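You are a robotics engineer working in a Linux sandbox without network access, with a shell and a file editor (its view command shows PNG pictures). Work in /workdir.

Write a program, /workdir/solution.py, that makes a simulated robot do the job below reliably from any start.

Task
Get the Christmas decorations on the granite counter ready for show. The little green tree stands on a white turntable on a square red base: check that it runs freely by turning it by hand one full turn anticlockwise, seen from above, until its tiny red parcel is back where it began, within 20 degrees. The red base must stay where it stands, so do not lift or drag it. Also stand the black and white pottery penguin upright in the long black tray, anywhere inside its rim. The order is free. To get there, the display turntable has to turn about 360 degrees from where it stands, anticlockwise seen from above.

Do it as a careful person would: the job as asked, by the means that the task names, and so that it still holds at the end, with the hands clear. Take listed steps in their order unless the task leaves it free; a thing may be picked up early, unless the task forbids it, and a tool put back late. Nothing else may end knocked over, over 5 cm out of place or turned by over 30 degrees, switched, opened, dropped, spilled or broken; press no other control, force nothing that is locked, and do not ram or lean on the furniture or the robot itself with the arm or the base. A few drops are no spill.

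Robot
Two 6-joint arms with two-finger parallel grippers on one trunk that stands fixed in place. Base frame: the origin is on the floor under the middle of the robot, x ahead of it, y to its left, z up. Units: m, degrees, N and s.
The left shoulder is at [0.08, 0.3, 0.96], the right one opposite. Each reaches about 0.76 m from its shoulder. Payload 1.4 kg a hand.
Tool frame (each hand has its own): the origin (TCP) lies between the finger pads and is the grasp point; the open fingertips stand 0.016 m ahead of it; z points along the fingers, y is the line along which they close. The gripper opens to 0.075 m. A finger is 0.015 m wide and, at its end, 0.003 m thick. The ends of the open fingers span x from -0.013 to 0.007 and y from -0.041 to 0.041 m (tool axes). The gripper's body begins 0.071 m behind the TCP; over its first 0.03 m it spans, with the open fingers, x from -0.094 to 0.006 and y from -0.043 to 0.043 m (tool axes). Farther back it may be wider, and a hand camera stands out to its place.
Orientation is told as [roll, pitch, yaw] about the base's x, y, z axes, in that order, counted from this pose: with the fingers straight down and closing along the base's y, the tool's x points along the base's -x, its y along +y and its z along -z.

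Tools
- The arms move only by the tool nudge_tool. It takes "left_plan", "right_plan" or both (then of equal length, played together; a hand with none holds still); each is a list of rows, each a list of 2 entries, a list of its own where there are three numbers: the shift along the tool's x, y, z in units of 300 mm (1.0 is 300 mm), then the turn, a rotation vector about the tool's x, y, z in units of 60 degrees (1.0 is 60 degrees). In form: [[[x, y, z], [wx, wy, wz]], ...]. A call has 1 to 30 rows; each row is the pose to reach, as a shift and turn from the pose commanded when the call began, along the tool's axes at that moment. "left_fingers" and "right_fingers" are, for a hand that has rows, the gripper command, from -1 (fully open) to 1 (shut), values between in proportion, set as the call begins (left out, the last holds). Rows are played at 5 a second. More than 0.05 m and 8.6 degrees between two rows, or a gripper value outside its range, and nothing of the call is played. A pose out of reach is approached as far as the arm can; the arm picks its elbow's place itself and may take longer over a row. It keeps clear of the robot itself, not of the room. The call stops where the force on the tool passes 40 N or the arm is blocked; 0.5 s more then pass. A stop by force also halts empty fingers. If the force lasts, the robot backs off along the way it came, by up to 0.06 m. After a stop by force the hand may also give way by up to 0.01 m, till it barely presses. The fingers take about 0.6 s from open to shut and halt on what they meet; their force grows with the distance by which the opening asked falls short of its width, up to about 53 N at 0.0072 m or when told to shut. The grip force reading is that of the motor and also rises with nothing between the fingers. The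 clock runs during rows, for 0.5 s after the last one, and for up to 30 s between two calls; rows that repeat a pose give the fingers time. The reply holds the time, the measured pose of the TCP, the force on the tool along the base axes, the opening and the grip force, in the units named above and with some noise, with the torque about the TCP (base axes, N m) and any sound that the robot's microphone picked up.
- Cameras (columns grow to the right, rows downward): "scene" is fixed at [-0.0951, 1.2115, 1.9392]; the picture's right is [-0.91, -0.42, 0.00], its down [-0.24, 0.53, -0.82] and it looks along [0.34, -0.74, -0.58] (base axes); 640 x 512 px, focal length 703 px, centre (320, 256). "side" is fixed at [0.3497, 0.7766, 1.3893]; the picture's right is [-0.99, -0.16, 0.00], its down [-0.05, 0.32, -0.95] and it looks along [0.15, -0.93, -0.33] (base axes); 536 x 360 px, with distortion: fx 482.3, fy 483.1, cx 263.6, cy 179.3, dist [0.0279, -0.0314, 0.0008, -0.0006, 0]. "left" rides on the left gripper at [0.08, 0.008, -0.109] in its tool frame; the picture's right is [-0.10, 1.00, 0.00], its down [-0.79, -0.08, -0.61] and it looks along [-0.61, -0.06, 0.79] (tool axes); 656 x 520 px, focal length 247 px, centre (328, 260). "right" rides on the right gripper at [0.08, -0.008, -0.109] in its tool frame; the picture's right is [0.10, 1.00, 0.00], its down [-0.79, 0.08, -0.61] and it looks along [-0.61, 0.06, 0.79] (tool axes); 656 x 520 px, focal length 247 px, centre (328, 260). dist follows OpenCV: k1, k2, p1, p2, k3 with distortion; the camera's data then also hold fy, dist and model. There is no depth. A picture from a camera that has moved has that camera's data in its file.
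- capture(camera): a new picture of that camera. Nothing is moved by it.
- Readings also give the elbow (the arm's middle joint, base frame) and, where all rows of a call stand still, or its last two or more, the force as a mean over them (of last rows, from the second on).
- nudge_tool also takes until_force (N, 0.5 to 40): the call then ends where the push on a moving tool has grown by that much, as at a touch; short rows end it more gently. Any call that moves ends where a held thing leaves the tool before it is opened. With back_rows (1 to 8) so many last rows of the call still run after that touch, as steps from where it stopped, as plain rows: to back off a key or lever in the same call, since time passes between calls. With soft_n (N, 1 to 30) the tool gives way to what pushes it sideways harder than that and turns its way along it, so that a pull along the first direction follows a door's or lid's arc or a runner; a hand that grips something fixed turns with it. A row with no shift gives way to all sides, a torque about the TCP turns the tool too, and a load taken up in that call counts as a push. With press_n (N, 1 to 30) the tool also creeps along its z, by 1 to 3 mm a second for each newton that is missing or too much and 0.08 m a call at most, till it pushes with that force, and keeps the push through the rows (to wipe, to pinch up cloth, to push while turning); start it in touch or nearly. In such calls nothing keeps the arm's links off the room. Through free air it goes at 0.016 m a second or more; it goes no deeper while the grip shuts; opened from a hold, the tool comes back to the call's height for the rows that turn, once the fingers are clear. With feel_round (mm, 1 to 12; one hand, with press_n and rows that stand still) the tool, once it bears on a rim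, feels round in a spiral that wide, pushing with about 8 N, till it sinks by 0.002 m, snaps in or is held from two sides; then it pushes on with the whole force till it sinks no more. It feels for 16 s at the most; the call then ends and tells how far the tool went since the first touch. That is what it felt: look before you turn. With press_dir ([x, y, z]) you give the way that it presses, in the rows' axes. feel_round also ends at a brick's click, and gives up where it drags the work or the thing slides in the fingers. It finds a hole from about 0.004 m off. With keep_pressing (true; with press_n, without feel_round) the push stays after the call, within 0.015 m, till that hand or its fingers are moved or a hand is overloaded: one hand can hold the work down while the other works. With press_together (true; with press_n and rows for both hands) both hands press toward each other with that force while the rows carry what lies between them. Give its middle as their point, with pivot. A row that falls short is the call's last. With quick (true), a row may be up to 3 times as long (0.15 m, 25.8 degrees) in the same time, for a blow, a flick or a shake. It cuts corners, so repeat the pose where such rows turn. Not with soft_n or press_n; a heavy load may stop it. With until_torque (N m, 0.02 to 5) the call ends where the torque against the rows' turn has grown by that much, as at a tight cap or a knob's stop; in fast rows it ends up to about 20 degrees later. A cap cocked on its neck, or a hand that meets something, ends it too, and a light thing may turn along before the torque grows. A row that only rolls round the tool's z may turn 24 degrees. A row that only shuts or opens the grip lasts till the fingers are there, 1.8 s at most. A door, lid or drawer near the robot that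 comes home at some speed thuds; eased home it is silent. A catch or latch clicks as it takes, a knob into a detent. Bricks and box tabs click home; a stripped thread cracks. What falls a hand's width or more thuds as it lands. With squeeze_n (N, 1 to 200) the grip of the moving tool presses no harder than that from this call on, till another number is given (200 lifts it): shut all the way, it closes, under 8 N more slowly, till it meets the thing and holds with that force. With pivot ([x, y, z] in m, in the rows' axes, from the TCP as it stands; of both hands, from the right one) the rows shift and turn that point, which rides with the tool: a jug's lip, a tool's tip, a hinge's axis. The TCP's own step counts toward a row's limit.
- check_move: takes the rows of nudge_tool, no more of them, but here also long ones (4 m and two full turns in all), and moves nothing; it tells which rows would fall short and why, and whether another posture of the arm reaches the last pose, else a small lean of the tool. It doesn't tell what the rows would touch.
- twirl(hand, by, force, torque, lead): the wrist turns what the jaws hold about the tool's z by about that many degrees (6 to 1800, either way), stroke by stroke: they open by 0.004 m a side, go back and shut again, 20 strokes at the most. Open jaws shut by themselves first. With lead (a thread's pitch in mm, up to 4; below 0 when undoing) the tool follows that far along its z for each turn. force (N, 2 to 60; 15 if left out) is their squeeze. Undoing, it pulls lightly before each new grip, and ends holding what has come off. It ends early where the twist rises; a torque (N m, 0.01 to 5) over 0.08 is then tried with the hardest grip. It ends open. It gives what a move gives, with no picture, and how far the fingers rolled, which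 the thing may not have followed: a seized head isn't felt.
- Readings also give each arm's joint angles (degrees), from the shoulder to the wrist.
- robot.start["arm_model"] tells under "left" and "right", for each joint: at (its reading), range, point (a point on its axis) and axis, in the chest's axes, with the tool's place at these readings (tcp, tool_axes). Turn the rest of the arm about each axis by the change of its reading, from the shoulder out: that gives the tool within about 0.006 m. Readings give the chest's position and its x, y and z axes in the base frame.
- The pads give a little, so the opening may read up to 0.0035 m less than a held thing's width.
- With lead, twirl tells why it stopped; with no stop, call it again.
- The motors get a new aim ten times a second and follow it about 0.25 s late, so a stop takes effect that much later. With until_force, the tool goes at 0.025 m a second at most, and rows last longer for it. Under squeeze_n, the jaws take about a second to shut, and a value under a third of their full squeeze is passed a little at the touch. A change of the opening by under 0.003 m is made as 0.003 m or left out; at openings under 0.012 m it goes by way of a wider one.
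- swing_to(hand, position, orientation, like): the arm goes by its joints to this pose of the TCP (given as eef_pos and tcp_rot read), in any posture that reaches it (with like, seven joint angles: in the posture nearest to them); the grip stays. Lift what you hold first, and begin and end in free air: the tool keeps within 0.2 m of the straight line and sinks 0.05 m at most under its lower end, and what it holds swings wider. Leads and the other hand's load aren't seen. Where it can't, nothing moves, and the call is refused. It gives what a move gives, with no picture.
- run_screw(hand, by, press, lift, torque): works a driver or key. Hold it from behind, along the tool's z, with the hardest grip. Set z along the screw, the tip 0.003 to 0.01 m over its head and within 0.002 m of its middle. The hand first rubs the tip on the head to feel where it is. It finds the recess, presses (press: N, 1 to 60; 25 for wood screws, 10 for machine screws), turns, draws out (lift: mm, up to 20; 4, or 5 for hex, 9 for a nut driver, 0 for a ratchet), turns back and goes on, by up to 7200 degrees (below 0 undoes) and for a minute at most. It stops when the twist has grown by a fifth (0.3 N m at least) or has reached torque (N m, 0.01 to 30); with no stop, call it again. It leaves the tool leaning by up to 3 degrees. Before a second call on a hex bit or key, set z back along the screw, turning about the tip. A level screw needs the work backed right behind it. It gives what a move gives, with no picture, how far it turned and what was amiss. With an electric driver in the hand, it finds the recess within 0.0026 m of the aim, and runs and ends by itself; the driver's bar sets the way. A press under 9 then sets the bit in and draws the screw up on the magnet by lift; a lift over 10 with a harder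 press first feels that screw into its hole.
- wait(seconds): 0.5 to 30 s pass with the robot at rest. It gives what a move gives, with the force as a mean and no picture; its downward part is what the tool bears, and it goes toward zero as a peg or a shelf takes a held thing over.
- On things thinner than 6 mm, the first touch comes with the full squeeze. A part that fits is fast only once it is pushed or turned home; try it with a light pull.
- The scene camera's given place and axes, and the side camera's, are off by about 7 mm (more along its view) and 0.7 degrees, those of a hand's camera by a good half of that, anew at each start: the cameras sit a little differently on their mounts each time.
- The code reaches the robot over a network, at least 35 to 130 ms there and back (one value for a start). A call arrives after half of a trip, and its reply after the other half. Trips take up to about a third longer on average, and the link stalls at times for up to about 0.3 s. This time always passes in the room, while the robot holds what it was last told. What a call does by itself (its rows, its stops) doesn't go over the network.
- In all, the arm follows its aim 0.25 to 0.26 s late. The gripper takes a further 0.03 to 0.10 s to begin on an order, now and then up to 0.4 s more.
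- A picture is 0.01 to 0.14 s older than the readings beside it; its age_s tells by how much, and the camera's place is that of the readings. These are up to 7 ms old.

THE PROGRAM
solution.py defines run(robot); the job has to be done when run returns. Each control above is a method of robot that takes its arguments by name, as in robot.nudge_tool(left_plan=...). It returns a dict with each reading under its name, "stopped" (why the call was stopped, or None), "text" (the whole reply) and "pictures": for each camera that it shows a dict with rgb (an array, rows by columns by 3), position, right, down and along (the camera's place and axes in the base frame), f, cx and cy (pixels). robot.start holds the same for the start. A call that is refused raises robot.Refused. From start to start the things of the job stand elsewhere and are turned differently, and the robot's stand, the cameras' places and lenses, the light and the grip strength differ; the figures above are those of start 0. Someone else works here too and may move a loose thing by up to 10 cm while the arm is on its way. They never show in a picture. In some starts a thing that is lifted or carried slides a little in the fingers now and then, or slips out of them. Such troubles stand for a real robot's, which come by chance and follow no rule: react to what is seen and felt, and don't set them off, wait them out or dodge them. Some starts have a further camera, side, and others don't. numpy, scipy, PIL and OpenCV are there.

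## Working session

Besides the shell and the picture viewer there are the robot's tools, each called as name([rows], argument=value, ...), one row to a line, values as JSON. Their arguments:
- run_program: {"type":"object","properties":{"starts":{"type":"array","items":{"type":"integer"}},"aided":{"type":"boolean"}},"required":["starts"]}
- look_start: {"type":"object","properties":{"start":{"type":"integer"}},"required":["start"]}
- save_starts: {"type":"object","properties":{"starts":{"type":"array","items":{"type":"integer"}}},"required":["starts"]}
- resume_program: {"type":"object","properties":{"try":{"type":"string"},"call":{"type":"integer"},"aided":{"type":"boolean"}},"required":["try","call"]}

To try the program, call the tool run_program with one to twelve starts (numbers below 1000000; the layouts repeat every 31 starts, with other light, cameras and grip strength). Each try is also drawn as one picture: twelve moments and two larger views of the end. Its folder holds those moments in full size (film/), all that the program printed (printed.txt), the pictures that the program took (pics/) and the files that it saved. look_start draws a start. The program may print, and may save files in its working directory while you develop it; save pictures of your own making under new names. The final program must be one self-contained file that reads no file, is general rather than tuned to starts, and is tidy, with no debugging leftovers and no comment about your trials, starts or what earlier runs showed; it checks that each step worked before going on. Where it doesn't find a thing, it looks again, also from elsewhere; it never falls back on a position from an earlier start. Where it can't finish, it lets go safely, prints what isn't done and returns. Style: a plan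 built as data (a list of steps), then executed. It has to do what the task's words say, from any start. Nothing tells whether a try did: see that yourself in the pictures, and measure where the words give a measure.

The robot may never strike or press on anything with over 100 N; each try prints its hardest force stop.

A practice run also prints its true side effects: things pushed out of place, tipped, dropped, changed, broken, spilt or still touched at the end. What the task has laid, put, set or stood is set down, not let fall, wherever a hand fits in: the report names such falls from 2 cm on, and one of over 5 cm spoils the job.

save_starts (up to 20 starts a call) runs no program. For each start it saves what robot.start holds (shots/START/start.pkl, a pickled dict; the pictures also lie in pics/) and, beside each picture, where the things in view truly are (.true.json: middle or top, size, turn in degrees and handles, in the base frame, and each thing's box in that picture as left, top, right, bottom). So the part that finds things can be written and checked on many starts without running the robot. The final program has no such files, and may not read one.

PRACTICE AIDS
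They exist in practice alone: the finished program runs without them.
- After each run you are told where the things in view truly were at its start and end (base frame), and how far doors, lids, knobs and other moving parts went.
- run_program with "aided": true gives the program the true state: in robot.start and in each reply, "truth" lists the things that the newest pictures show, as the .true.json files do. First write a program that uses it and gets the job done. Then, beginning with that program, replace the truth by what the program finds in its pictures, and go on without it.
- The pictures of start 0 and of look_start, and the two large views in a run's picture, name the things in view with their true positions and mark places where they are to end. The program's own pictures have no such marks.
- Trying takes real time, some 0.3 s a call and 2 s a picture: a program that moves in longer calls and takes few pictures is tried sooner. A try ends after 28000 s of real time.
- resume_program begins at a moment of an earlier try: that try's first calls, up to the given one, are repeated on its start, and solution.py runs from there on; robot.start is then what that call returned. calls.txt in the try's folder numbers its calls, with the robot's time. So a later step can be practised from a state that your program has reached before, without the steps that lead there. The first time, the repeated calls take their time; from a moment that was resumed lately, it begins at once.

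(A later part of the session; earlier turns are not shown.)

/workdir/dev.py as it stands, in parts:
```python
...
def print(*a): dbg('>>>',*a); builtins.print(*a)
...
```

View /workdir/pics/a.png

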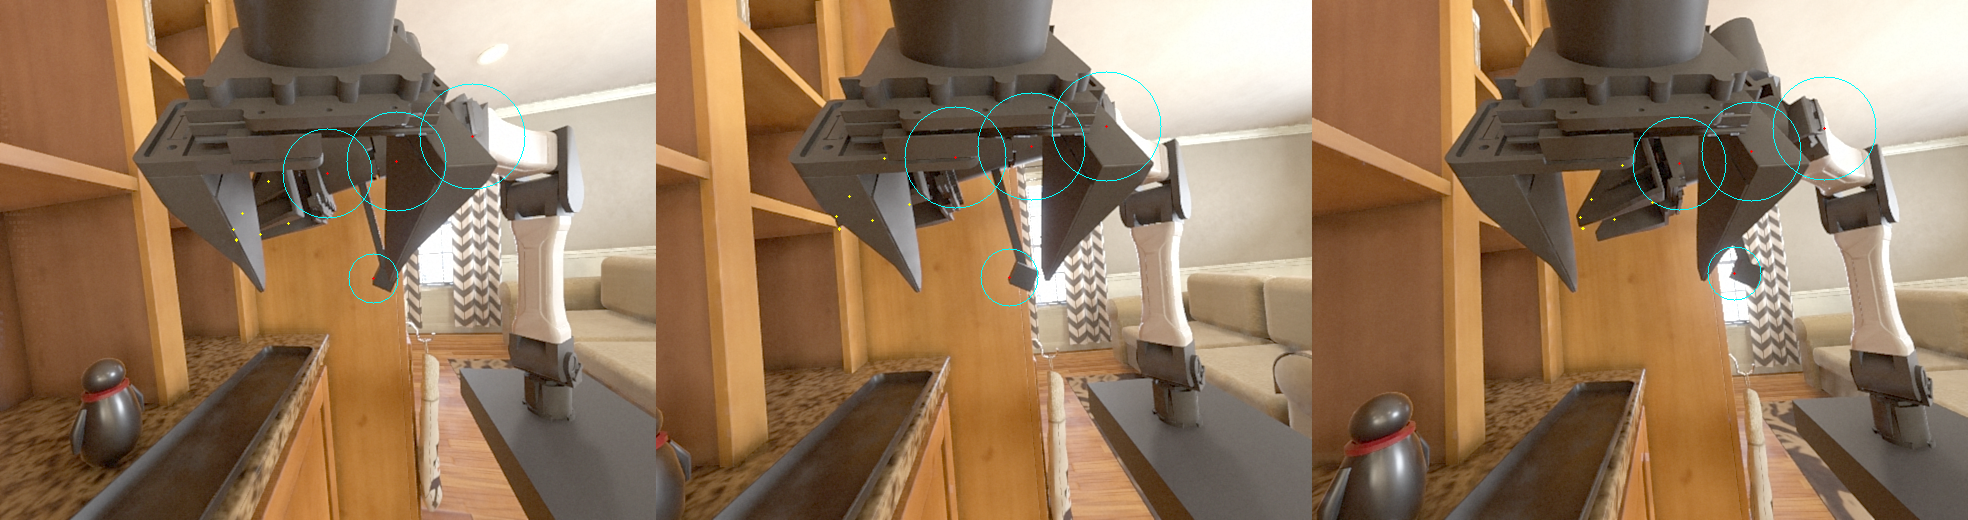

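```bash
cd /workdir && tail -12 runs/013_start26/calls.txt; cat > solution.py <<'EOF'
import cv2, numpy as np
def run(robot):
    for cam in ("scene","side","left","right"):
        try:
            p=robot.capture(camera=cam)["pictures"][cam]
            cv2.imwrite(f"my_{cam}.png",np.asarray(p["rgb"])[...,2::-1])
        except Exception as e: print(cam,e)
    r=robot.wait(seconds=1); print(r["text"])
EOF
```

```text
28 102.8 s nudge_tool
29 104.6 s nudge_tool
30 108.0 s nudge_tool
31 108.1 s capture
32 117.3 s nudge_tool
33 117.4 s capture
34 122.2 s nudge_tool
35 122.2 s capture
36 125.9 s nudge_tool
37 126.0 s capture
38 131.9 s nudge_tool
39 136.5 s nudge_tool
```

resume_program(try="013_start26", call=36, aided=true)

```text
start 26: the program ran to its end; ended at 128 s after 5 calls; force stops 0; side effects: black tray is still touched; picture: runs/015_start26/film.png
truly, at the start (base frame, m): display turntable middle [0.6, 0.331, 1.014], turned to 0.0 degrees (shut 0.0, open 360.0); pottery penguin middle [0.738, -0.011, 0.994], turned -157.0 degrees; black tray top [0.59, 0.008, 0.938], turned -89.0 degrees; turning tree display middle [0.6, 0.332, 0.959], turned -90.0 degrees; turning display switch middle [0.595, 0.395, 0.958], slid to 0.0 (shut 0.0, open 0.01); left stocking holder middle [0.295, -0.49, 0.893], turned -90.0 degrees; stocking loop middle [0.26, -0.491, 0.844], turned -91.0 degrees; long black tray middle [0.59, 0.008, 0.945], turned -89.0 degrees; tall cookie tin middle [0.65, 0.577, 1.048], turned -90.0 degrees; left christmas stocking middle [0.262, -0.488, 0.558], its own corners [[0.299, -0.392, 0.457], [0.246, -0.53, 0.342], [0.217, -0.602, 0.735], [0.262, -0.488, 0.821]], 20% lying open; near cupboard left door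 middle [0.543, 0.448, 0.509], turned to 0.0 degrees (shut 0.0, open 88.0); near cupboard right door middle [0.543, -0.07, 0.509], turned to 0.0 degrees (shut 0.0, open 88.0)
truly, at the end (base frame, m): display turntable middle [0.6, 0.331, 1.014], turned to 0.0 degrees (shut 0.0, open 360.0); pottery penguin middle [0.738, -0.011, 0.994], turned -157.0 degrees; black tray top [0.59, 0.008, 0.938], turned -89.0 degrees; long black tray middle [0.59, 0.008, 0.945], turned -89.0 degrees; left stocking holder middle [0.295, -0.49, 0.893], turned -90.0 degrees; stocking loop middle [0.26, -0.491, 0.844], turned -91.0 degrees; turning tree display middle [0.6, 0.332, 0.959], turned -90.0 degrees; ceramic cottage middle [0.8, 0.197, 1.354], turned -90.0 degrees; candle snuffer middle [0.9, 0.382, 0.956], turned -90.0 degrees; turning display switch middle [0.595, 0.395, 0.958], slid to 0.0 (shut 0.0, open 0.01)
truly, parts that move: display turntable turns from 0 (shut) to 360 (open) degrees: 0 at the start, 0 to 0 on the way, 0 at the end; turning display switch slides from 0 (shut) to 10 (open) mm: 0 at the start, 0 to 0 on the way, 0 at the end; near cupboard left door turns from 0 (shut) to 88 (open) degrees: 0 at the start, 0 to 0 on the way, 0 at the end; near cupboard right door turns from 0 (shut) to 88 (open) degrees: 0 at the start, 0 to 0 on the way, 0 at the end
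t: 127.9
left_eef_pos: [0.7462, -0.0019, 1.027]
left_tcp_rot: [28.0, -85.3, -39.9]
left_wrist_force: [8.4, -4.7, 3.8]
left_mean force: [8.28, -4.84, 3.42]
left_torque: [0.15, 0.77, 0.04]
left_width: 0.0616
left_grasp_force: 0.1
left_joint angles: [27.2, 70.7, 0.0, 23.6, 0.0, 105.3, -1.1]
left_elbow: [0.3, 0.177, 1.047]
right_eef_pos: [0.3092, -0.2105, 1.0031]
right_tcp_rot: [-0.2, -10.6, 0.3]
right_wrist_force: [0.8, 0.9, 0.8]
right_mean force: [0.11, 0.63, 0.85]
right_torque: [-0.02, 0.0, 0.03]
right_width: 0.0
right_grasp_force: 42.4
right_joint angles: [19.0, -1.5, 0.0, 99.9, 71.6, 93.6, 18.4]
right_elbow: [0.0719, -0.2962, 1.2239]
chest position: [-0.0002, -0.0, 0.96]
chest axes: [[1.0, 0.0, 0.0001], [0.0, 1.0, 0.0], [-0.0001, 0.0, 1.0]]
```

```bash
cd /workdir && ls && cat mk.sh && wc -l src/*.py && cat src/a_geometry.py src/b_things.py
```

```text
__pycache__
crops.py
dev.py
dims.py
ds.py
e1.py
e2.py
e3.py
final.py
fing.py
geo.py
j1.py
j2.py
kin.py
lg.sh
m1.py
mk.sh
mont.py
off.py
pc.py
pd.py
pics
pmodel.pkl
post.py
pviews.pkl
pviews2.pkl
r1.py
r2.py
runs
shots
solution.py
src
src_v1
src_v2
src_v3
src_v4
start0
summ.py
t1.py
t2.py
t3.py
t4.py
t5.py
t6.py
t7.py
t8.py
t9.py
td.py
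v1.py
v10.py
v11.py
v12.py
v13.py
v14.py
v15.py
v16.py
v2.py
v3.py
v4.py
v5.py
v6.py
v7.py
v8.py
v9.pkl
v9.py
vis.py
x1.py
x2.py
x3.py
x5.py
xlib.py
zoom.py
cd /workdir; cat src/[a-g]_*.py > final.py; cat final.py dev.py $1 > solution.py; python -m py_compile solution.py
  108 src/a_geometry.py
  104 src/b_things.py
  259 src/c_vision.py
  177 src/d_arm.py
  109 src/e_turn.py
  239 src/f_penguin.py
   39 src/g_plan.py
 1035 total
"""Turn the little tree's turntable once round and stand the penguin in the tray.

The arm's own readings are only good to a few centimetres, so every contact is guided by the
camera on the same hand: the outline of each thing's shape is fitted to its picture.
Lengths are in metres and angles in degrees.
"""
from collections import namedtuple

import cv2
import numpy as np
from scipy.ndimage import map_coordinates
from scipy.optimize import least_squares
from scipy.spatial.transform import Rotation


class Trouble(Exception):
    """A step did not have the result that it should have."""


# ---------------------------------------------------------------- geometry

UP = np.array([0.0, 0.0, 1.0])
FINGERS_DOWN = np.diag([-1.0, 1.0, -1.0])


class Pose(namedtuple("Pose", "p R")):
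    """A frame: its origin p, and its axes as the columns of R."""

    def to_base(self, points):
        return self.p + np.asarray(points) @ self.R.T

    def to_local(self, points):
        return (np.asarray(points) - self.p) @ self.R

    def shifted(self, by):
        return Pose(self.p + by, self.R)

    def toward(self, other, share):
        return Pose(self.p + share * (other.p - self.p), turn(share * turn_between(self.R, other.R)) @ self.R)

    def carrying(self, inner):
        """The pose of something whose pose in this frame is `inner`."""
        return Pose(self.to_base(inner.p), self.R @ inner.R)

    def inverse(self):
        return Pose(-self.p @ self.R, self.R.T)


def turn(vector):
    return Rotation.from_rotvec(vector).as_matrix()


def turn_between(first, second):
    return Rotation.from_matrix(second @ first.T).as_rotvec()


def yaw(angle):
    return turn(np.radians(angle) * UP)


def heading(angle):
    return np.array([np.cos(np.radians(angle)), np.sin(np.radians(angle)), 0.0])


def bearing(vector):
    return np.degrees(np.arctan2(vector[1], vector[0]))


def wrap(angle):
    return (angle + 180) % 360 - 180


def normalised(vectors):
    return vectors / (np.linalg.norm(vectors, axis=-1, keepdims=True) + 1e-12)


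def tool_axes(angles):
    return Rotation.from_euler("xyz", angles, degrees=True).as_matrix() @ FINGERS_DOWN


def pointing(azimuth, dip):
    """Tool axes with the fingers toward azimuth, dip below the level, and the camera beneath."""
    return tool_axes([0, dip - 90, azimuth])


def lathe(profile, corners=36):
    spokes = np.array([heading(a) for a in np.arange(corners) * 360 / corners])
    return np.vstack([radius * spokes + height * UP for radius, height in profile])


def rounded_plate(half_x, half_y, radius, height):
    corners = lathe([(radius, height)], 16) @ yaw(11.25).T
    return corners + np.sign(corners) * [half_x - radius, half_y - radius, 0]


def ball(radius, height):
    angles = np.radians(np.linspace(-90, 90, 17))
    return lathe(zip(radius * np.cos(angles), height + radius * np.sin(angles)), 24)


def grid(xs, ys, zs):
    return np.array([[x, y, z] for x in xs for y in ys for z in zs], float)


def both_sides(points):
    return np.vstack([points, np.asarray(points) * [1, -1, 1]])


# ---------------------------------------------------------------- what the things look like

# parts:  convex pieces, each with the colour in which its outline shows; on one axis, later ones hide earlier ones
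# probes: points that must (True) or must not (False) have a colour; those of a round thing
#         are given with x along the line of sight
# anchor: a point that has the first probes' colour, and the pixel stride of the search for it
# repeat: the turn about its axis after which the thing's outline is the same again
# blocks: boxes, by two opposite corners, that the hand has to keep out of
Thing = namedtuple("Thing", "name parts probes anchor stride round repeat blocks")

COUNTER_HEIGHT = 0.934
COUNTER_TOP = grid(np.linspace(0.58, 0.8, 16), np.linspace(-0.3, 0.5, 60), [COUNTER_HEIGHT])

DISC_TOP = 0.0578
DISC = lathe([(0.055, 0.052), (0.055, DISC_TOP)], 48)
CONES = [(0.0328, 0.0696, 0.125), (0.026, 0.0997, 0.1435), (0.0173, 0.1276, 0.160)]  # radius, foot, tip
TREE = [lathe([(radius, foot), (0, tip)], 48) for radius, foot, tip in CONES]
RED_BASE = np.vstack([rounded_plate(0.0594, 0.0594, 0.003, 0.0082), rounded_plate(0.0594, 0.0594, 0.003, 0.047),
                      rounded_plate(0.0585, 0.0585, 0.0021, 0.0491), rounded_plate(0.0565, 0.0565, 0.0005, 0.05)])
DISPLAY = Thing(
    "tree display",
    parts=[(RED_BASE, "red"), (DISC, "white")] + [(cone, "green") for cone in TREE],
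    probes=[(both_sides([[0, 0.021, 0.076], [0, 0.008, 0.085], [0, 0.015, 0.105], [0, 0.008, 0.133]]), "green", True),
            (both_sides([[0, 0.042, 0.085], [0, 0.034, 0.11], [0, 0.023, 0.14], [0, 0.004, 0.175]]), "green", False),
            (grid([-0.058], [-0.04, 0, 0.04], [0.015, 0.035]), "red", True),
            (grid([-0.046], [-0.012, 0, 0.012], [DISC_TOP]), "red", False),
            (grid([-0.046], [-0.012, 0, 0.012], [DISC_TOP]), "green", False)],
    anchor=[0, 0, 0.09], stride=4, round=True, repeat=90,
    blocks=[([-half, -half, 0], [half, half, top]) for half, top in ((0.072, 0.08), (0.042, 0.12), (0.028, 0.17))])

# The parcels' corners, in the turntable's frame with the red one on its x axis.
PARCELS = {"red": grid([0.0315, 0.045], [-0.006, 0.006], [DISC_TOP, 0.0695]),
           "gold": grid([-0.028, -0.018], [0.030, 0.040], [DISC_TOP, 0.0665])}

# The penguin faces along its x axis.
HEAD_RADIUS = 0.0202
HEAD = np.array([0, 0, 0.1008])
BEAK_TIP = np.array([0.033, 0, 0.0995])
BEAK = np.vstack([grid([0.02], [-0.004, 0.004], [0.0955, 0.1035]), BEAK_TIP])
BODY = lathe([(0.0225, 0), (0.0278, 0.008), (0.0295, 0.02), (0.0303, 0.04), (0.0278, 0.055), (0.0254, 0.068), (0.0189, 0.083)])
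BELLY = both_sides([[0.0252, 0.0102, 0.0626], [0.0276, 0.015, 0.0387], [0.0293, 0.0079, 0.0204],
                    [0.0279, 0.003, 0.0656], [0.0338, 0.003, 0.0403], [0.0305, 0.003, 0.0193]])
WING = np.vstack([lathe([(1, 0)], 8) * size + middle for size, middle in (
    ([0.0027, 0.002, 0], [0, 0.0258, 0.0735]), ([0.0033, 0.0013, 0], [0, 0.038, 0.0512]),
    ([0.0027, 0.0029, 0], [0, 0.0365, 0.028]))])
FOOT = grid([0.018, 0.036], [0.004, 0.02], [0, 0.008])
SCARF = lathe([(0.0224, 0.081), (0.0224, 0.0881), (0.017, 0.0881)], 24).reshape(3, 24, 3)[:, :4].reshape(-1, 3)
PENGUIN = Thing(
    "penguin",
    parts=[(BODY, "glossy"), (ball(HEAD_RADIUS, HEAD[2]), "glossy"), (WING, "glossy"), (WING * [1, -1, 1], "glossy"),
           (BELLY, "white"), (BEAK, None), (FOOT, None), (FOOT * [1, -1, 1], None)]
    + [(SCARF @ yaw(angle).T, "red") for angle in range(0, 360, 45)],
    probes=[(both_sides([[-0.021, 0.004, 0.0835], [-0.017, 0.012, 0.0835], [-0.011, 0.017, 0.0835],
                         [-0.006, 0.0195, 0.0845]]), "red", True),
            (both_sides([[0, 0.025, 0.0845], [0, 0.028, 0.0845]]), "red", False),
            (both_sides([[-0.022, 0.01, 0.071], [-0.016, 0.006, 0.098]]), "red", False),
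            (both_sides([[0, 0.012, 0.1], [0, 0.007, 0.112]]), "pied", True),
            (grid([0], [-0.018, 0, 0.018], [0.02, 0.035, 0.05]), "pied", True),
            (both_sides([[0, 0.004, 0.131], [0, 0.021, 0.12], [0, 0.028, 0.1], [0, 0.035, 0.085],
                         [0, 0.046, 0.06], [0, 0.04, 0.015]]), "pied", False)],
    anchor=[-0.021, 0, 0.0835], stride=2, round=True, repeat=360, blocks=[])

TRAY_FLOOR, TRAY_RIM = 0.004, 0.022
TRAY_INSIDE = np.array([0.193, 0.053])
TRAY = Thing(
    "tray",
    parts=[(np.vstack([rounded_plate(0.194, 0.055, 0.014, 0.001), rounded_plate(0.2, 0.06, 0.02, 0.02),
                       rounded_plate(0.2, 0.06, 0.02, TRAY_RIM)]), "black")],
    probes=[(grid(np.linspace(-0.15, 0.15, 5), [-0.025, 0.025], [0.011]), "black", True),
            (grid(np.linspace(-0.18, 0.18, 7), [-0.05, 0.05], [0.011]), "black", True),
            (grid([-0.185, 0.185], [-0.04, 0, 0.04], [0.011]), "black", True),
            (grid(np.linspace(-0.18, 0.18, 9), [-0.09], [0.011]), "black", False),
            (grid(np.linspace(-0.18, 0.18, 9), [0.09], [0.011]), "black", False),
            (grid([-0.23, 0.23], [-0.04, 0, 0.04], [0.011]), "black", False)],
    anchor=[0, 0, 0.011], stride=7, round=False, repeat=180,
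    blocks=[([-1, -1, -1], [1, 1, 0]), ([-0.2, -0.06, 0], [0.2, 0.06, TRAY_FLOOR]),
            ([-0.2, -0.06, 0], [0.2, -0.053, TRAY_RIM]), ([-0.2, 0.053, 0], [0.2, 0.06, TRAY_RIM]),
            ([-0.2, -0.06, 0], [-0.193, 0.06, TRAY_RIM]), ([0.193, -0.06, 0], [0.2, 0.06, TRAY_RIM])])

# The front of an upright that divides the shelves behind the tray; its x axis points into them.
POST_SIDE = 0.0235
POST = Thing(
    "shelves' post",
    parts=[(grid([0], [-POST_SIDE, POST_SIDE], [0, 0.32]), "wood")],
    probes=[(grid([0], [-0.016, 0, 0.016], [0.008, 0.02, 0.04, 0.08, 0.14, 0.2]), "wood", True),
            (grid([0], [-0.034], [0.015, 0.05, 0.09, 0.14, 0.2]), "wood", False),
            (grid([0], [0.034], [0.015, 0.05, 0.09, 0.14, 0.2]), "wood", False),
            (grid([0], [-0.016, 0, 0.016], [-0.008, -0.02]), "wood", False)],
    anchor=[0, 0, 0.04], stride=4, round=False, repeat=360, blocks=[([-0.008, -POST_SIDE, 0], [0.3, POST_SIDE, 0.4])])

# A finger's outline as its hand's camera sees it, in the tool frame with the gripper shut.
FINGER_EDGE = np.array([[-0.0399, 0, -0.0348], [-0.0177, 0, 0.0001], [-0.0049, 0, 0.0144], [0.0053, 0, 0.0142],
                        [0.0069, 0.0021, 0.0133], [0.0084, 0.0061, -0.0159], [0.0089, 0.0202, -0.0508]])
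FINGER = np.vstack([FINGER_EDGE, grid([-0.06, 0.011], [0, 0.028], [-0.062])])
GRIPPER_BODY = grid([-0.094, 0.012], [-0.045, 0.045], [-0.058, -0.14])
FINGERTIP = 0.0144
PAD = np.array([-0.003, 0, 0.001])      # the middle of the finger pads

# The hand as balls, each a middle and a radius: one finger of the shut gripper, then body, wrist and camera.
FINGER_BALLS = np.array([[0, 0, 0.012, 0.004], [0, 0, -0.002, 0.005], [0, 0, -0.016, 0.007],
                         [-0.008, 0, -0.033, 0.013], [-0.015, 0, -0.051, 0.02]])
BODY_BALLS = np.array([[-0.04, 0, -0.09, 0.048], [-0.03, 0, -0.16, 0.05], [-0.03, 0, -0.23, 0.05], [0.08, 0, -0.109, 0.027]])
```

```bash
cd /workdir && cat src/c_vision.py
```

```text
# ---------------------------------------------------------------- seeing

Sighting = namedtuple("Sighting", "pose quality length")     # the share of the outline that fits, and its length


def ramp(values, low, high):
    return np.clip((values - low) / (high - low), 0, 1)


class View:
    """A picture, taken from a camera whose axes are the picture's right, down and along."""

    def __init__(self, picture, camera, in_front=()):
        self.camera = camera
        self.focal = picture["f"]
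        self.centre = np.array([picture["cx"], picture["cy"]]) - 0.5
        self.rgb = np.asarray(picture["rgb"])[..., :3].astype(np.float32)
        self.size = np.array(self.rgb.shape[1::-1])
        self.hidden = cv2.dilate(self.silhouette(in_front), np.ones((7, 7), np.uint8)) > 0
        r, g, b = cv2.split(cv2.GaussianBlur(self.rgb, (0, 0), 0.7))
        log_r, log_g, log_b = np.log([r + 10, g + 10, b + 10])
        granite = self.project(COUNTER_TOP)
        granite = granite[self.shows(granite)]
        warmth, wood = (tint / max(np.percentile(self.pick(tint, granite) if len(granite) > 30 else tint, 60), 10)
                        for tint in (r - b, (r + g) / 2 - b / 2))
        white = ramp(b / np.median(g[~self.hidden]), 1.3, 2.2) * ramp(log_b - log_r, -0.65, -0.45)
        red, green = ramp(log_r - 2 * log_g + log_b, 0.2, 0.55), ramp(log_g - log_r, 0, 0.2)
        black = ramp(warmth, 0.85, 0.5) * (1 - green)
        self.colours = {"red": red, "green": green, "black": black, "pied": np.maximum(black, white) * (1 - red),
                        "wood": ramp(cv2.GaussianBlur(wood, (0, 0), 1.5), 1.2, 1.7),
                        "gold": ramp(log_g - log_b, 0.35, 0.6) * ramp(log_r - log_g, -0.1, 0.05)}
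        self.contrasts = {"red": [np.maximum(r - 2 * g + b, 0)], "green": [np.maximum(2 * g - r - b, 0)], "white": [b],
                          "grey": [b - r], "black": [40 * ramp(warmth, 0.95, 0.35)], "wood": [30 * wood],
                          "glossy": [np.maximum(70 * ramp(warmth, 1.3, 0), 50 * white), -25 * log_r]}

    def project(self, points):
        local = self.camera.to_local(points)
        return self.centre + self.focal * local[..., :2] / np.maximum(local[..., 2:], 1e-3)

    def rays(self, pixels):
        return normalised(np.column_stack([(pixels - self.centre) / self.focal, np.ones(len(pixels))]) @ self.camera.R.T)

    def silhouette(self, solids):
        mask = np.zeros(self.size[::-1], np.uint8)
        for solid in solids:
            cv2.fillConvexPoly(mask, cv2.convexHull(np.round(self.project(solid)).astype(np.int32)), 1)
        return mask

    def pick(self, image, pixels):
        index = np.clip(np.round(pixels).astype(int), 0, self.size - 1)
        return image[index[..., 1], index[..., 0]]

    def shows(self, pixels, border=0):
        return ((pixels > border) & (pixels < self.size - 1 - border)).all(-1) & ~self.pick(self.hidden, pixels)

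    def edges(self, colour, pixels, normals, reach):
        """Where the colour falls off most within reach along each normal, and how steeply."""
        steps = np.arange(-reach - 2.5, reach + 2.51, 0.5)
        line = pixels[:, None] + steps[:, None] * normals[:, None]
        values = [map_coordinates(image, [line[..., 1], line[..., 0]], order=1, mode="nearest") for image in self.contrasts[colour]]
        kernel = np.array([0.3, 0.7, 1, 1, 0, -1, -1, -0.7, -0.3]) / 3
        fall = np.lib.stride_tricks.sliding_window_view(values, len(kernel), axis=-1).dot(kernel).max(0)
        steps = steps[4:-4]
        best = np.argmax((fall * np.exp(-0.5 * (steps / (1.5 * reach)) ** 2))[:, 1:-1], axis=1) + 1
        before, peak, after = (fall[np.arange(len(pixels)), best + k] for k in (-1, 0, 1))
        offset = steps[best] + 0.5 * np.clip(0.5 * (before - after) / np.minimum(before - 2 * peak + after, -1e-6), -1, 1)
        return pixels + normals * offset[:, None], peak


def calibrate(picture, tool, opening):
    """The hand camera's true pose in the tool frame, from where the open fingers appear in it."""
    axes = Rotation.from_matrix(np.array([picture[key] for key in ("right", "down", "along")]).T).as_matrix()
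    view = View(picture, Pose(tool.to_local(picture["position"]), tool.R.T @ axes))
    counts = [14, 5, 3, 2, 7, 16]
    points = np.vstack([a + (b - a) * (np.arange(n)[:, None] + 0.5) / n
                        for a, b, n in zip(FINGER_EDGE, FINGER_EDGE[1:], counts)])
    points = both_sides(points + [0, opening / 2, 0])
    tangents = both_sides(np.repeat(np.diff(FINGER_EDGE, axis=0), counts, axis=0))
    outward = np.repeat([1, -1], sum(counts))[:, None]
    spread = np.repeat([0.006, 0.012], 3)

    def seen(model, change):
        return view.project(Pose(change[:3], turn(change[3:])).to_base(model))

    change = np.zeros(6)
    for reach in (22, 16, 10, 6, 4, 3, 2, 2):
        pixels = seen(points, change)
        normals = normalised(seen(points + 0.01 * tangents, change) - pixels)[:, ::-1] * [1, -1] * outward
        targets, strength = view.edges("grey", pixels, normals, reach)
        clear = strength > 15
        change = least_squares(lambda x: np.r_[((seen(points, x) - targets) * normals).sum(1)[clear], x / spread],
                               change, loss="cauchy", f_scale=0.3 * reach, x_scale=1e-3).x
    if np.mean(clear & (np.linalg.norm(targets - pixels, axis=1) < 1)) < 0.5:
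        return view.camera
    fingers = Pose(change[:3], turn(change[3:]))
    return Pose(fingers.to_local(view.camera.p), fingers.R.T @ view.camera.R)


def outline(view, thing, pose):
    """The thing's visible outline: for each part its colour, points on it and outward normals."""
    eye = pose.to_local(view.camera.p)
    parts = sorted(thing.parts, key=lambda part: round(part[0].mean(0)[:2] @ eye[:2], 6))
    labels = np.full(view.size[::-1], -1, np.int8)
    hulls = []
    for k, (points, _) in enumerate(parts):
        pixels = np.clip(view.project(pose.to_base(points)), -3000, 3000)
        order = cv2.convexHull(pixels.astype(np.float32), returnPoints=False)[:, 0]
        cv2.fillConvexPoly(labels, np.round(pixels[order] * 16).astype(np.int32), k, shift=4)
        hulls.append((points[order], pixels[order]))
    for k, (points, corners) in enumerate(hulls):
        colour = parts[k][1]
        sides = np.roll(corners, -1, axis=0) - corners
        lengths = np.linalg.norm(sides, axis=1) + 1e-9
        starts = np.r_[0, np.cumsum(lengths)]
        marks = np.arange(1.5, starts[-1], 3.0)
        side = np.searchsorted(starts, marks, "right") - 1
        share = ((marks - starts[side]) / lengths[side])[:, None]
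        samples = points[side] + share * (np.roll(points, -1, axis=0) - points)[side]
        pixels = view.project(pose.to_base(samples))
        normals = normalised(sides[side])[:, ::-1] * [1, -1]
        normals *= np.sign(((pixels - corners.mean(0)) * normals).sum(1))[:, None]
        beyond = view.pick(labels, pixels + 2 * normals)
        alike = [i for i, part in enumerate(parts) if part[1] == colour]
        keep = (view.shows(pixels, 4) & (view.pick(labels, pixels - 1.5 * normals) == k)
                & (beyond < k) & ~np.isin(beyond, alike))
        if colour and keep.any():
            yield colour, samples[keep], normals[keep]


def fit(view, thing, guess, reaches, shift=0.02, lean=4.0, spin=10.0):
    """Lay the thing's outline on the picture's edges, about within shift, lean and spin of the guess."""
    spread = np.r_[np.broadcast_to(shift, 3), np.radians([lean, lean, spin])]
    change, quality = np.zeros(6), 0.0

    def posed(x):
        return Pose(guess.p + x[:3], guess.R @ turn(x[3:]))

    def misfit(x):
        return ((view.project(posed(x).to_base(points)) - targets) * normals).sum(1)

    for reach in reaches:
        found = [(samples, out, *view.edges(colour, view.project(posed(change).to_base(samples)), out, reach))
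                 for colour, samples, out in outline(view, thing, posed(change))]
        if sum(len(part[0]) for part in found) < 20:
            return Sighting(guess, 0.0, 0.0)
        points, normals, targets, strength = (np.concatenate(column) for column in zip(*found))
        clear = strength > 6
        for _ in range(4):
            error = misfit(change)
            slope = np.stack([(misfit(change + 1e-6 * e) - error) / 1e-6 for e in np.eye(6)], axis=1)
            weight = clear / (1 + (error / (0.3 * reach)) ** 2) / max(1, 0.5 * reach) ** 2
            change = change - np.linalg.solve(slope.T @ (weight[:, None] * slope) + np.diag(spread ** -2.0),
                                              slope.T @ (weight * error) + change / spread ** 2)
        quality = np.mean(clear & (np.abs(error) < 1.5))
    return Sighting(posed(change), quality, len(points) * np.linalg.norm(view.camera.to_local(posed(change).to_base(thing.anchor))))


def facing(rays, axis):
    """Frames with z along the axis and x as nearly along each ray as can be."""
    across = normalised(np.cross(axis, rays))
    return np.stack([np.cross(across, axis), across, np.broadcast_to(axis, across.shape)], axis=-1)


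def likeness(view, thing, origins, frames):
    """From 0 to 1 for each pose: how well the colours at the thing's probes agree."""
    score = np.ones(len(origins))
    for k, (points, colour, wanted) in enumerate(thing.probes):
        pixels = view.project(origins[:, None] + points @ frames.transpose(0, 2, 1))
        shown = view.shows(pixels)
        agree = view.pick(view.colours[colour], pixels)
        agree = np.where(shown, agree if wanted else 1 - agree, 0.3 if k == 0 else 0.6)
        score *= agree.mean(1)
    return score


def likeness_at(view, thing, pose):
    ray = pose.to_base(thing.anchor) - view.camera.p
    frames = facing(ray[None], pose.R[:, 2]) if thing.round else pose.R[None]
    return likeness(view, thing, pose.p[None], frames)[0]


def candidates(view, thing, near, within):
    """The few poses on the counter whose colours agree best."""
    usable = (view.colours[thing.probes[0][1]] > 0.5) & ~view.hidden
    rays = view.rays(np.argwhere(usable[::thing.stride, ::thing.stride])[:, ::-1] * thing.stride)
    ranges = 0.09 * 1.05 ** np.arange(44)
    anchors = view.camera.p + rays[:, None] * ranges[:, None]
    ray, step = np.nonzero((np.abs(anchors[..., 2] - thing.anchor[2] - COUNTER_HEIGHT) < 0.025 + 0.08 * ranges)
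                           & (np.linalg.norm((anchors - near)[..., :2], axis=-1) < within + 0.03))
    if not len(ray):
        return []
    choices = [facing(rays[ray], UP)] if thing.round else \
        [np.broadcast_to(yaw(a), (len(ray), 3, 3)) for a in range(0, thing.repeat, 10)]
    origins = [anchors[ray, step] - frames @ thing.anchor for frames in choices]
    scores = np.concatenate([likeness(view, thing, *each) for each in zip(origins, choices)])
    origins, frames, best = np.concatenate(origins), np.concatenate(choices), []
    while len(best) < 3 and scores.max() > 0.12:
        k = np.argmax(scores)
        best.append(Pose(origins[k], frames[k]))
        scores[np.linalg.norm(origins - origins[k], axis=1) < 0.03] = 0
    return best


def follow(view, thing, expected, quality=0.3, **leeway):
    """The thing's pose if it is very nearly where it is expected, or None."""
    sighting = fit(view, thing, expected, (9, 6, 4, 3, 2, 2), **leeway)
    return sighting.pose if sighting.quality > quality and likeness_at(view, thing, sighting.pose) > 0.12 else None


def find(view, thing, near=UP, within=np.inf):
    """The thing's pose, sought all over the picture or within a distance of a point, or None."""
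    spins = range(0, thing.repeat, 30) if thing.round else [0]
    sightings = [fit(view, thing, Pose(pose.p, pose.R @ yaw(spin)), (10, 7, 5, 3, 2), spin=15)
                 for pose in candidates(view, thing, near, within) for spin in spins]
    sightings = [s for s in sightings if s.quality > 0.4 and likeness_at(view, thing, s.pose) > 0.15]
    if not sightings:
        return None
    return max(sightings, key=lambda s: s.length * s.quality ** 2 * likeness_at(view, thing, s.pose)).pose


def parcel_angle(view, display):
    """The red parcel's bearing on the display, from both parcels against the disc and the tree, or None."""
    tree = view.silhouette([display.to_base(cone) for cone in TREE]) > 0
    backdrop = cv2.erode(view.silhouette([display.to_base(DISC)]) | tree, np.ones((3, 3), np.uint8)) & ~view.hidden
    eye = display.to_local(view.camera.p)
    angles = np.arange(0, 360, 1.5)
    score = np.zeros(len(angles))
    for colour, parcel in PARCELS.items():
        before = (backdrop * (2 * view.colours[colour] - 1)).astype(np.float32)
        behind = before * ~tree
        for k, angle in enumerate(angles):
            corners = parcel @ yaw(angle).T
            middle = corners.mean(0)
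            evidence = before if (eye - middle)[:2] @ middle[:2] > 0 else behind
            mask = view.silhouette([display.to_base(corners)])
            score[k] += cv2.mean(evidence, mask)[0] * cv2.countNonZero(mask)
    if score.max() < 0.15 * (0.012 * view.focal / np.linalg.norm(eye)) ** 2:
        return None
    best = angles[np.argmax(score)]
    offsets = wrap(angles - best)
    return best + np.average(offsets, weights=np.maximum(score - 0.8 * score.max(), 0) * (abs(offsets) < 30))


def standing_on(view, penguin, plane, height):
    """The penguin fitted anew as standing at a height in the plane's frame, which fixes its range."""
    eye, head = plane.to_local(view.camera.p), plane.to_local(penguin.to_base(HEAD))
    foot = eye + (head - eye) * (height + HEAD[2] - eye[2]) / (head[2] - eye[2]) - HEAD
    guess = Pose(plane.to_base(foot), plane.R @ yaw(bearing(plane.R.T @ penguin.R[:, 0])))
    return fit(view, PENGUIN, guess, (4, 3, 2, 2), shift=(0.02, 0.02, 0.001), lean=1).pose


def post_near(view, counter, point):
    """The upright that stands on the counter within a hand's length of the point, or None."""
    steps = np.arange(-0.15, 0.15, 0.005)
    feet = counter.to_base(counter.to_local(point) * [1, 1, 0] + grid(steps, steps, [0]))
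    scores = likeness(view, POST, feet, np.broadcast_to(counter.R, (len(feet), 3, 3)))
    return follow(view, POST, Pose(feet[np.argmax(scores)], counter.R), 0.7, shift=(0.02, 0.02, 0.001), lean=2, spin=1)
```

```bash
cd /workdir && cat src/d_arm.py src/e_turn.py
```

```text
# ---------------------------------------------------------------- the arms

FULL_OPENING = 0.075
JOINTS = [0, 1, 3, 4, 5, 6]     # the readings that belong to the six joints
STRAIGHTEST_ELBOW = 10
FRICTION = np.array([0.2, 0.85, 0.75, 0.6, 0.45, 0.3])     # by how much each soft joint trails its aim
CLOSE = 0.025                   # how far a thing may seem to shift between two looks from close by


class Arm:
    """One arm with its gripper and camera. `aim` is the pose last commanded, `tool` the one read."""

    def __init__(self, cell, side):
        self.cell, self.side = cell, side
        model = cell.readings["arm_model"][side]
        chest = np.array(cell.readings["chest position"])
        self.rest_joints = np.array(model["at"])[JOINTS]
        self.limits = np.array(model["range"])[JOINTS].T
        self.pivots = np.array(model["point"])[JOINTS] + chest
        self.axes = normalised(np.array(model["axis"])[JOINTS])
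        self.rest_tool = Pose(np.array(model["tcp"]) + chest, Rotation.from_matrix(np.array(model["tool_axes"]).T).as_matrix())
        self.aim = self.tool
        self.mount = calibrate(cell.readings["pictures"][side], self.tool, self.opening)

    @property
    def tool(self):
        return Pose(np.array(self.cell.readings[self.side + "_eef_pos"]), tool_axes(self.cell.readings[self.side + "_tcp_rot"]))

    @property
    def opening(self):
        return self.cell.readings[self.side + "_width"]

    @property
    def joints(self):
        return np.array(self.cell.readings[self.side + "_joint angles"])[JOINTS]

    def azimuth_to(self, point):
        return bearing(point - self.pivots[0])

    def chain(self, joints):
        """The tool's pose at these joint angles, and a point on each joint's axis and its direction."""
        link, pivots, axes = Pose(np.zeros(3), np.eye(3)), [], []
        for pivot, axis, R in zip(self.pivots, self.axes, turn(self.axes * np.radians(joints - self.rest_joints)[:, None])):
            pivots.append(link.to_base(pivot))
            axes.append(link.R @ axis)
            link = Pose(link.to_base(pivot - R @ pivot), link.R @ R)
        return link.carrying(self.rest_tool), np.array(pivots), np.array(axes)

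    def solve(self, pose):
        """Joint angles that reach the pose, or None."""
        joints = np.array([0.0, 40, 80, 0, 90, 0])
        for _ in range(40):
            tool, pivots, axes = self.chain(joints)
            error = np.r_[pose.p - tool.p, 0.2 * turn_between(tool.R, pose.R)]
            if np.linalg.norm(error) < 4e-4:
                return joints
            slope = np.hstack([np.cross(axes, tool.p - pivots), 0.2 * axes]).T
            step = np.degrees(np.linalg.solve(slope.T @ slope + 1e-4 * np.eye(6), slope.T @ error))
            joints = np.clip(joints + step * min(1, 20 / np.abs(step).max()), *self.limits)
        return None

    def postures(self, poses):
        postures = [self.solve(pose) for pose in poses]
        if any(joints is None for joints in postures):
            raise Trouble(f"the {self.side} arm can't reach where it has to go")
        return postures

    def reaches(self, *poses):
        return all(joints is not None and joints[2] > STRAIGHTEST_ELBOW for joints in map(self.solve, poses))

    def within_reach(self, pose, limit=0.03):
        """The pose, drawn toward the shoulder by a little if it has to be."""
        for back in np.linspace(0, limit, 16):
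            nearer = pose.shifted(-back * heading(self.azimuth_to(pose.p)))
            if self.reaches(nearer):
                return nearer
        return pose

    def move(self, *waypoints, opening=None, pace=0.03, **options):
        """Go through the waypoints in straight lines, by at most `pace` a row."""
        path = [self.aim]
        for goal in waypoints:
            start = path[-1]
            angle = np.degrees(np.linalg.norm(turn_between(start.R, goal.R)))
            count = int(np.ceil(max(np.linalg.norm(goal.p - start.p) / pace, angle / 6, 1)))
            path += [start.toward(goal, k / count) for k in range(1, count + 1)]
        self.postures(path[1:])
        if opening is not None:
            options[self.side + "_fingers"] = float(max(1 - 2 * opening / FULL_OPENING, -1))
        path = path[1:] + path[-1:]
        for first in range(0, len(path), 30):
            self.play(path[first:first + 30], options)

    def play(self, poses, options):
        rows = [[(self.aim.to_local(pose.p) / 0.3).tolist(),
                 (np.degrees(self.aim.R.T @ turn_between(self.aim.R, pose.R)) / 60).tolist()] for pose in poses]
        try:
            self.cell.readings = self.cell.robot.nudge_tool(**{self.side + "_plan": rows}, **options)
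        except self.cell.robot.Refused as refusal:
            raise Trouble(f"a move was refused: {refusal}")
        stopped = self.cell.readings["stopped"]
        self.aim = self.tool if stopped else poses[-1]
        if stopped or np.linalg.norm(self.tool.p - self.aim.p) > 0.06:
            raise Trouble(f"the {self.side} arm fell short ({stopped or 'held back'})")

    def steer(self, *waypoints, sag=0, **options):
        """Like move, but each joint's aim leads it by as much as friction and a load will hold it back."""
        postures, aims = [self.joints, *self.postures(map(self.within_reach, waypoints))], []
        for here, there in zip(postures, postures[1:]):
            lead = FRICTION * np.clip(2 * (there - here), -1, 1) - sag
            aims += [self.chain(joints + lead)[0] for joints in (here, there)]
        self.move(*aims, **options)

    def set_fingers(self, opening, **options):
        self.move(*[self.aim] * 3, opening=opening, **options)

    def look(self):
        tool, finger = self.tool, FINGER + [0, self.opening / 2, 0]
        picture = self.cell.robot.capture(camera=self.side)["pictures"][self.side]
        return View(picture, tool.carrying(self.mount),
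                    [tool.to_base(solid) for solid in (finger, finger * [1, -1, 1], GRIPPER_BODY)])

    def look_at(self, thing, expected, within):
        """A new view and the thing's pose in it, which has to be near the one expected."""
        view = self.look()
        pose = follow(view, thing, expected) if within <= CLOSE else None
        pose = pose or find(view, thing, expected.p, within)
        if pose is None or np.linalg.norm(pose.to_base(thing.anchor[2] * UP) - expected.to_base(thing.anchor[2] * UP)) > within:
            raise Trouble(f"the {thing.name} is no longer where it stood")
        return view, pose


class Cell:
    """The robot, its newest readings, and the places from which its hands look over the counter."""

    def __init__(self, robot):
        self.robot, self.readings = robot, robot.start
        self.left, self.right = Arm(self, "left"), Arm(self, "right")
        self.raised = set()

    def parking(self, arm):
        return Pose(np.array([0.31, 0.27 if arm is self.left else -0.21, 1.0]), pointing(0, 80))

    def lookouts(self, arm):
        places = {"left": [(0.38, 0.24, 1.15, -5), (0.40, 0.12, 1.17, -20), (0.40, 0.30, 1.12, 10)],
                  "right": [(0.38, -0.17, 1.15, 12), (0.40, -0.05, 1.17, 25), (0.41, -0.18, 1.12, 0)]}
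        return [Pose(np.array(place[:3]), pointing(place[3], 45)) for place in places[arm.side]]

    def bring(self, arm, pose, opening=0):
        """Take one hand to a pose high before the counter, with the other out of its way."""
        for other in self.raised - {arm}:
            self.park(other)
        if arm not in self.raised:
            arm.move(self.parking(arm), opening=0)
            self.raised.add(arm)
        arm.move(pose, pose, pose, opening=opening)

    def park(self, arm):
        arm.move(self.lookouts(arm)[0], self.parking(arm))
        self.raised.discard(arm)

    def park_all(self):
        for arm in list(self.raised):
            self.park(arm)

    def seek(self, things, arms, first=()):
        """Look from one place after another till one picture shows all the things."""
        for arm in arms:
            for lookout in [*first, *self.lookouts(arm)]:
                self.bring(arm, lookout)
                view = arm.look()
                poses = [find(view, thing) for thing in things]
                if None not in poses:
                    return view, poses
        raise Trouble("can't find the " + " and the ".join(thing.name for thing in things))


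# ---------------------------------------------------------------- turning the turntable

class Turntable:
    """Pinches the tree's top tier lightly and swings the hand round it, as often as a full turn takes."""

    TIER_RADIUS, TIER_HEIGHT = CONES[-1][:2]
    SQUEEZE = 10
    TOLERANCE = 5

    def __init__(self, cell):
        self.cell = cell
        self.arm = self.dip = self.span = self.end = None
        self.display = self.stand = self.first_angle = None
        self.turned = 0.0

    def pose(self, azimuth, back=0.0):
        """The tool's pose with the tier between the pads, or that far back from it."""
        R = self.display.R @ pointing(azimuth - bearing(self.display.R[:, 0]), self.dip)
        return Pose(self.display.to_base(self.TIER_HEIGHT * UP) - R @ (PAD + [0, 0, back]), R)

    def swing(self, tool, angle, display_at_end):
        """Go round the tree, which the arm's readings put in a slightly different place from each side."""
        around = self.display.inverse().carrying(tool)
        self.arm.move(*[self.display.toward(display_at_end, share).carrying(Pose(np.zeros(3), yaw(share * angle))).carrying(around)
                        for share in np.linspace(0, 1, int(abs(angle) / 5) + 2)[1:]])

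    def adopt(self, display):
        """Keep the frame of the square base turned the same way from one sighting to the next."""
        before = 0 if self.display is None else bearing(self.display.R[:, 0])
        self.display = Pose(display.p, display.R @ yaw(90 * round((before - bearing(display.R[:, 0])) / 90)))

    def look(self, within=CLOSE):
        view, display = self.arm.look_at(DISPLAY, self.display, within)
        self.adopt(display)
        return view

    def find_display(self):
        _, (display,) = self.cell.seek([DISPLAY], [self.cell.left, self.cell.right])
        self.adopt(display)
        arms = [self.cell.left, self.cell.right][::1 if display.p[1] > 0 else -1]
        for self.dip, self.span in ((35, 76), (30, 76), (30, 63), (22, 63), (15, 47)):
            for self.arm in arms:
                self.end = self.arm.azimuth_to(display.p) + self.span / 2
                if self.arm.reaches(*[self.pose(azimuth, -0.02) for azimuth in (self.end - self.span, self.end)]):
                    return
        raise Trouble("the turntable is out of reach")

    def reach_tree(self):
        self.cell.bring(self.arm, self.pose(self.end, 0.13), FULL_OPENING)
        self.look(within=0.06)
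        self.arm.move(self.pose(self.end, 0.055))
        self.look()
        self.arm.move(self.pose(self.end), pace=0.012)
        self.measure(0)
        self.stand = self.display

    def measure(self, expected):
        """Update how far the disc has turned; `expected` is the change since the last measure."""
        self.turned += expected
        angle = parcel_angle(self.look(), self.display)
        if angle is None:
            self.arm.move(self.pose(self.end, 0.06))
            angle = parcel_angle(self.look(), self.display)
            self.arm.move(self.pose(self.end), pace=0.012)
        if angle is None:
            raise Trouble("can't make out the parcels")
        if self.first_angle is None:
            self.first_angle = angle
        self.turned += wrap(angle - self.first_angle - self.turned)

    def pinch(self):
        """Shut the fingers on the tier from both sides alike, so that the light base isn't pushed."""
        arm = self.arm
        self.look()
        aside = arm.tool.to_local(self.display.to_base(self.TIER_HEIGHT * UP))[1]
        if abs(aside) > 0.002:
            arm.move(arm.aim.shifted(aside * arm.aim.R[:, 1]))
        arm.set_fingers(0, squeeze_n=self.SQUEEZE)
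        if abs(arm.opening - 2 * self.TIER_RADIUS) > 0.012:
            raise Trouble("the fingers have missed the tree's top tier")
        self.look()

    def stroke(self, angle):
        """Swing back with open fingers, pinch, and swing forward by the angle."""
        self.swing(self.pose(self.end), -angle, self.display)
        self.pinch()
        self.swing(self.arm.tool, angle, self.stand)
        self.arm.set_fingers(FULL_OPENING)
        self.measure(angle)

    def turn_round(self):
        for _ in range(12):
            remaining = 360 - self.turned
            if abs(remaining) < self.TOLERANCE:
                return
            self.stroke(max(remaining / np.ceil(abs(remaining) / self.span), -8))
        raise Trouble(f"the turntable has turned by {self.turned:.0f} degrees")

    def check_base(self):
        shift = np.linalg.norm((self.display.p - self.stand.p)[:2])
        print(f"The turntable has turned by {self.turned:.0f} degrees; its base is {1000 * shift:.0f} mm from where it stood.")

    def withdraw(self):
        if self.arm in self.cell.raised:
            self.arm.set_fingers(FULL_OPENING)
            self.arm.move(self.arm.aim.shifted(0.02 * UP - 0.08 * self.arm.aim.R[:, 2]), pace=0.015)
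        self.cell.park_all()
```

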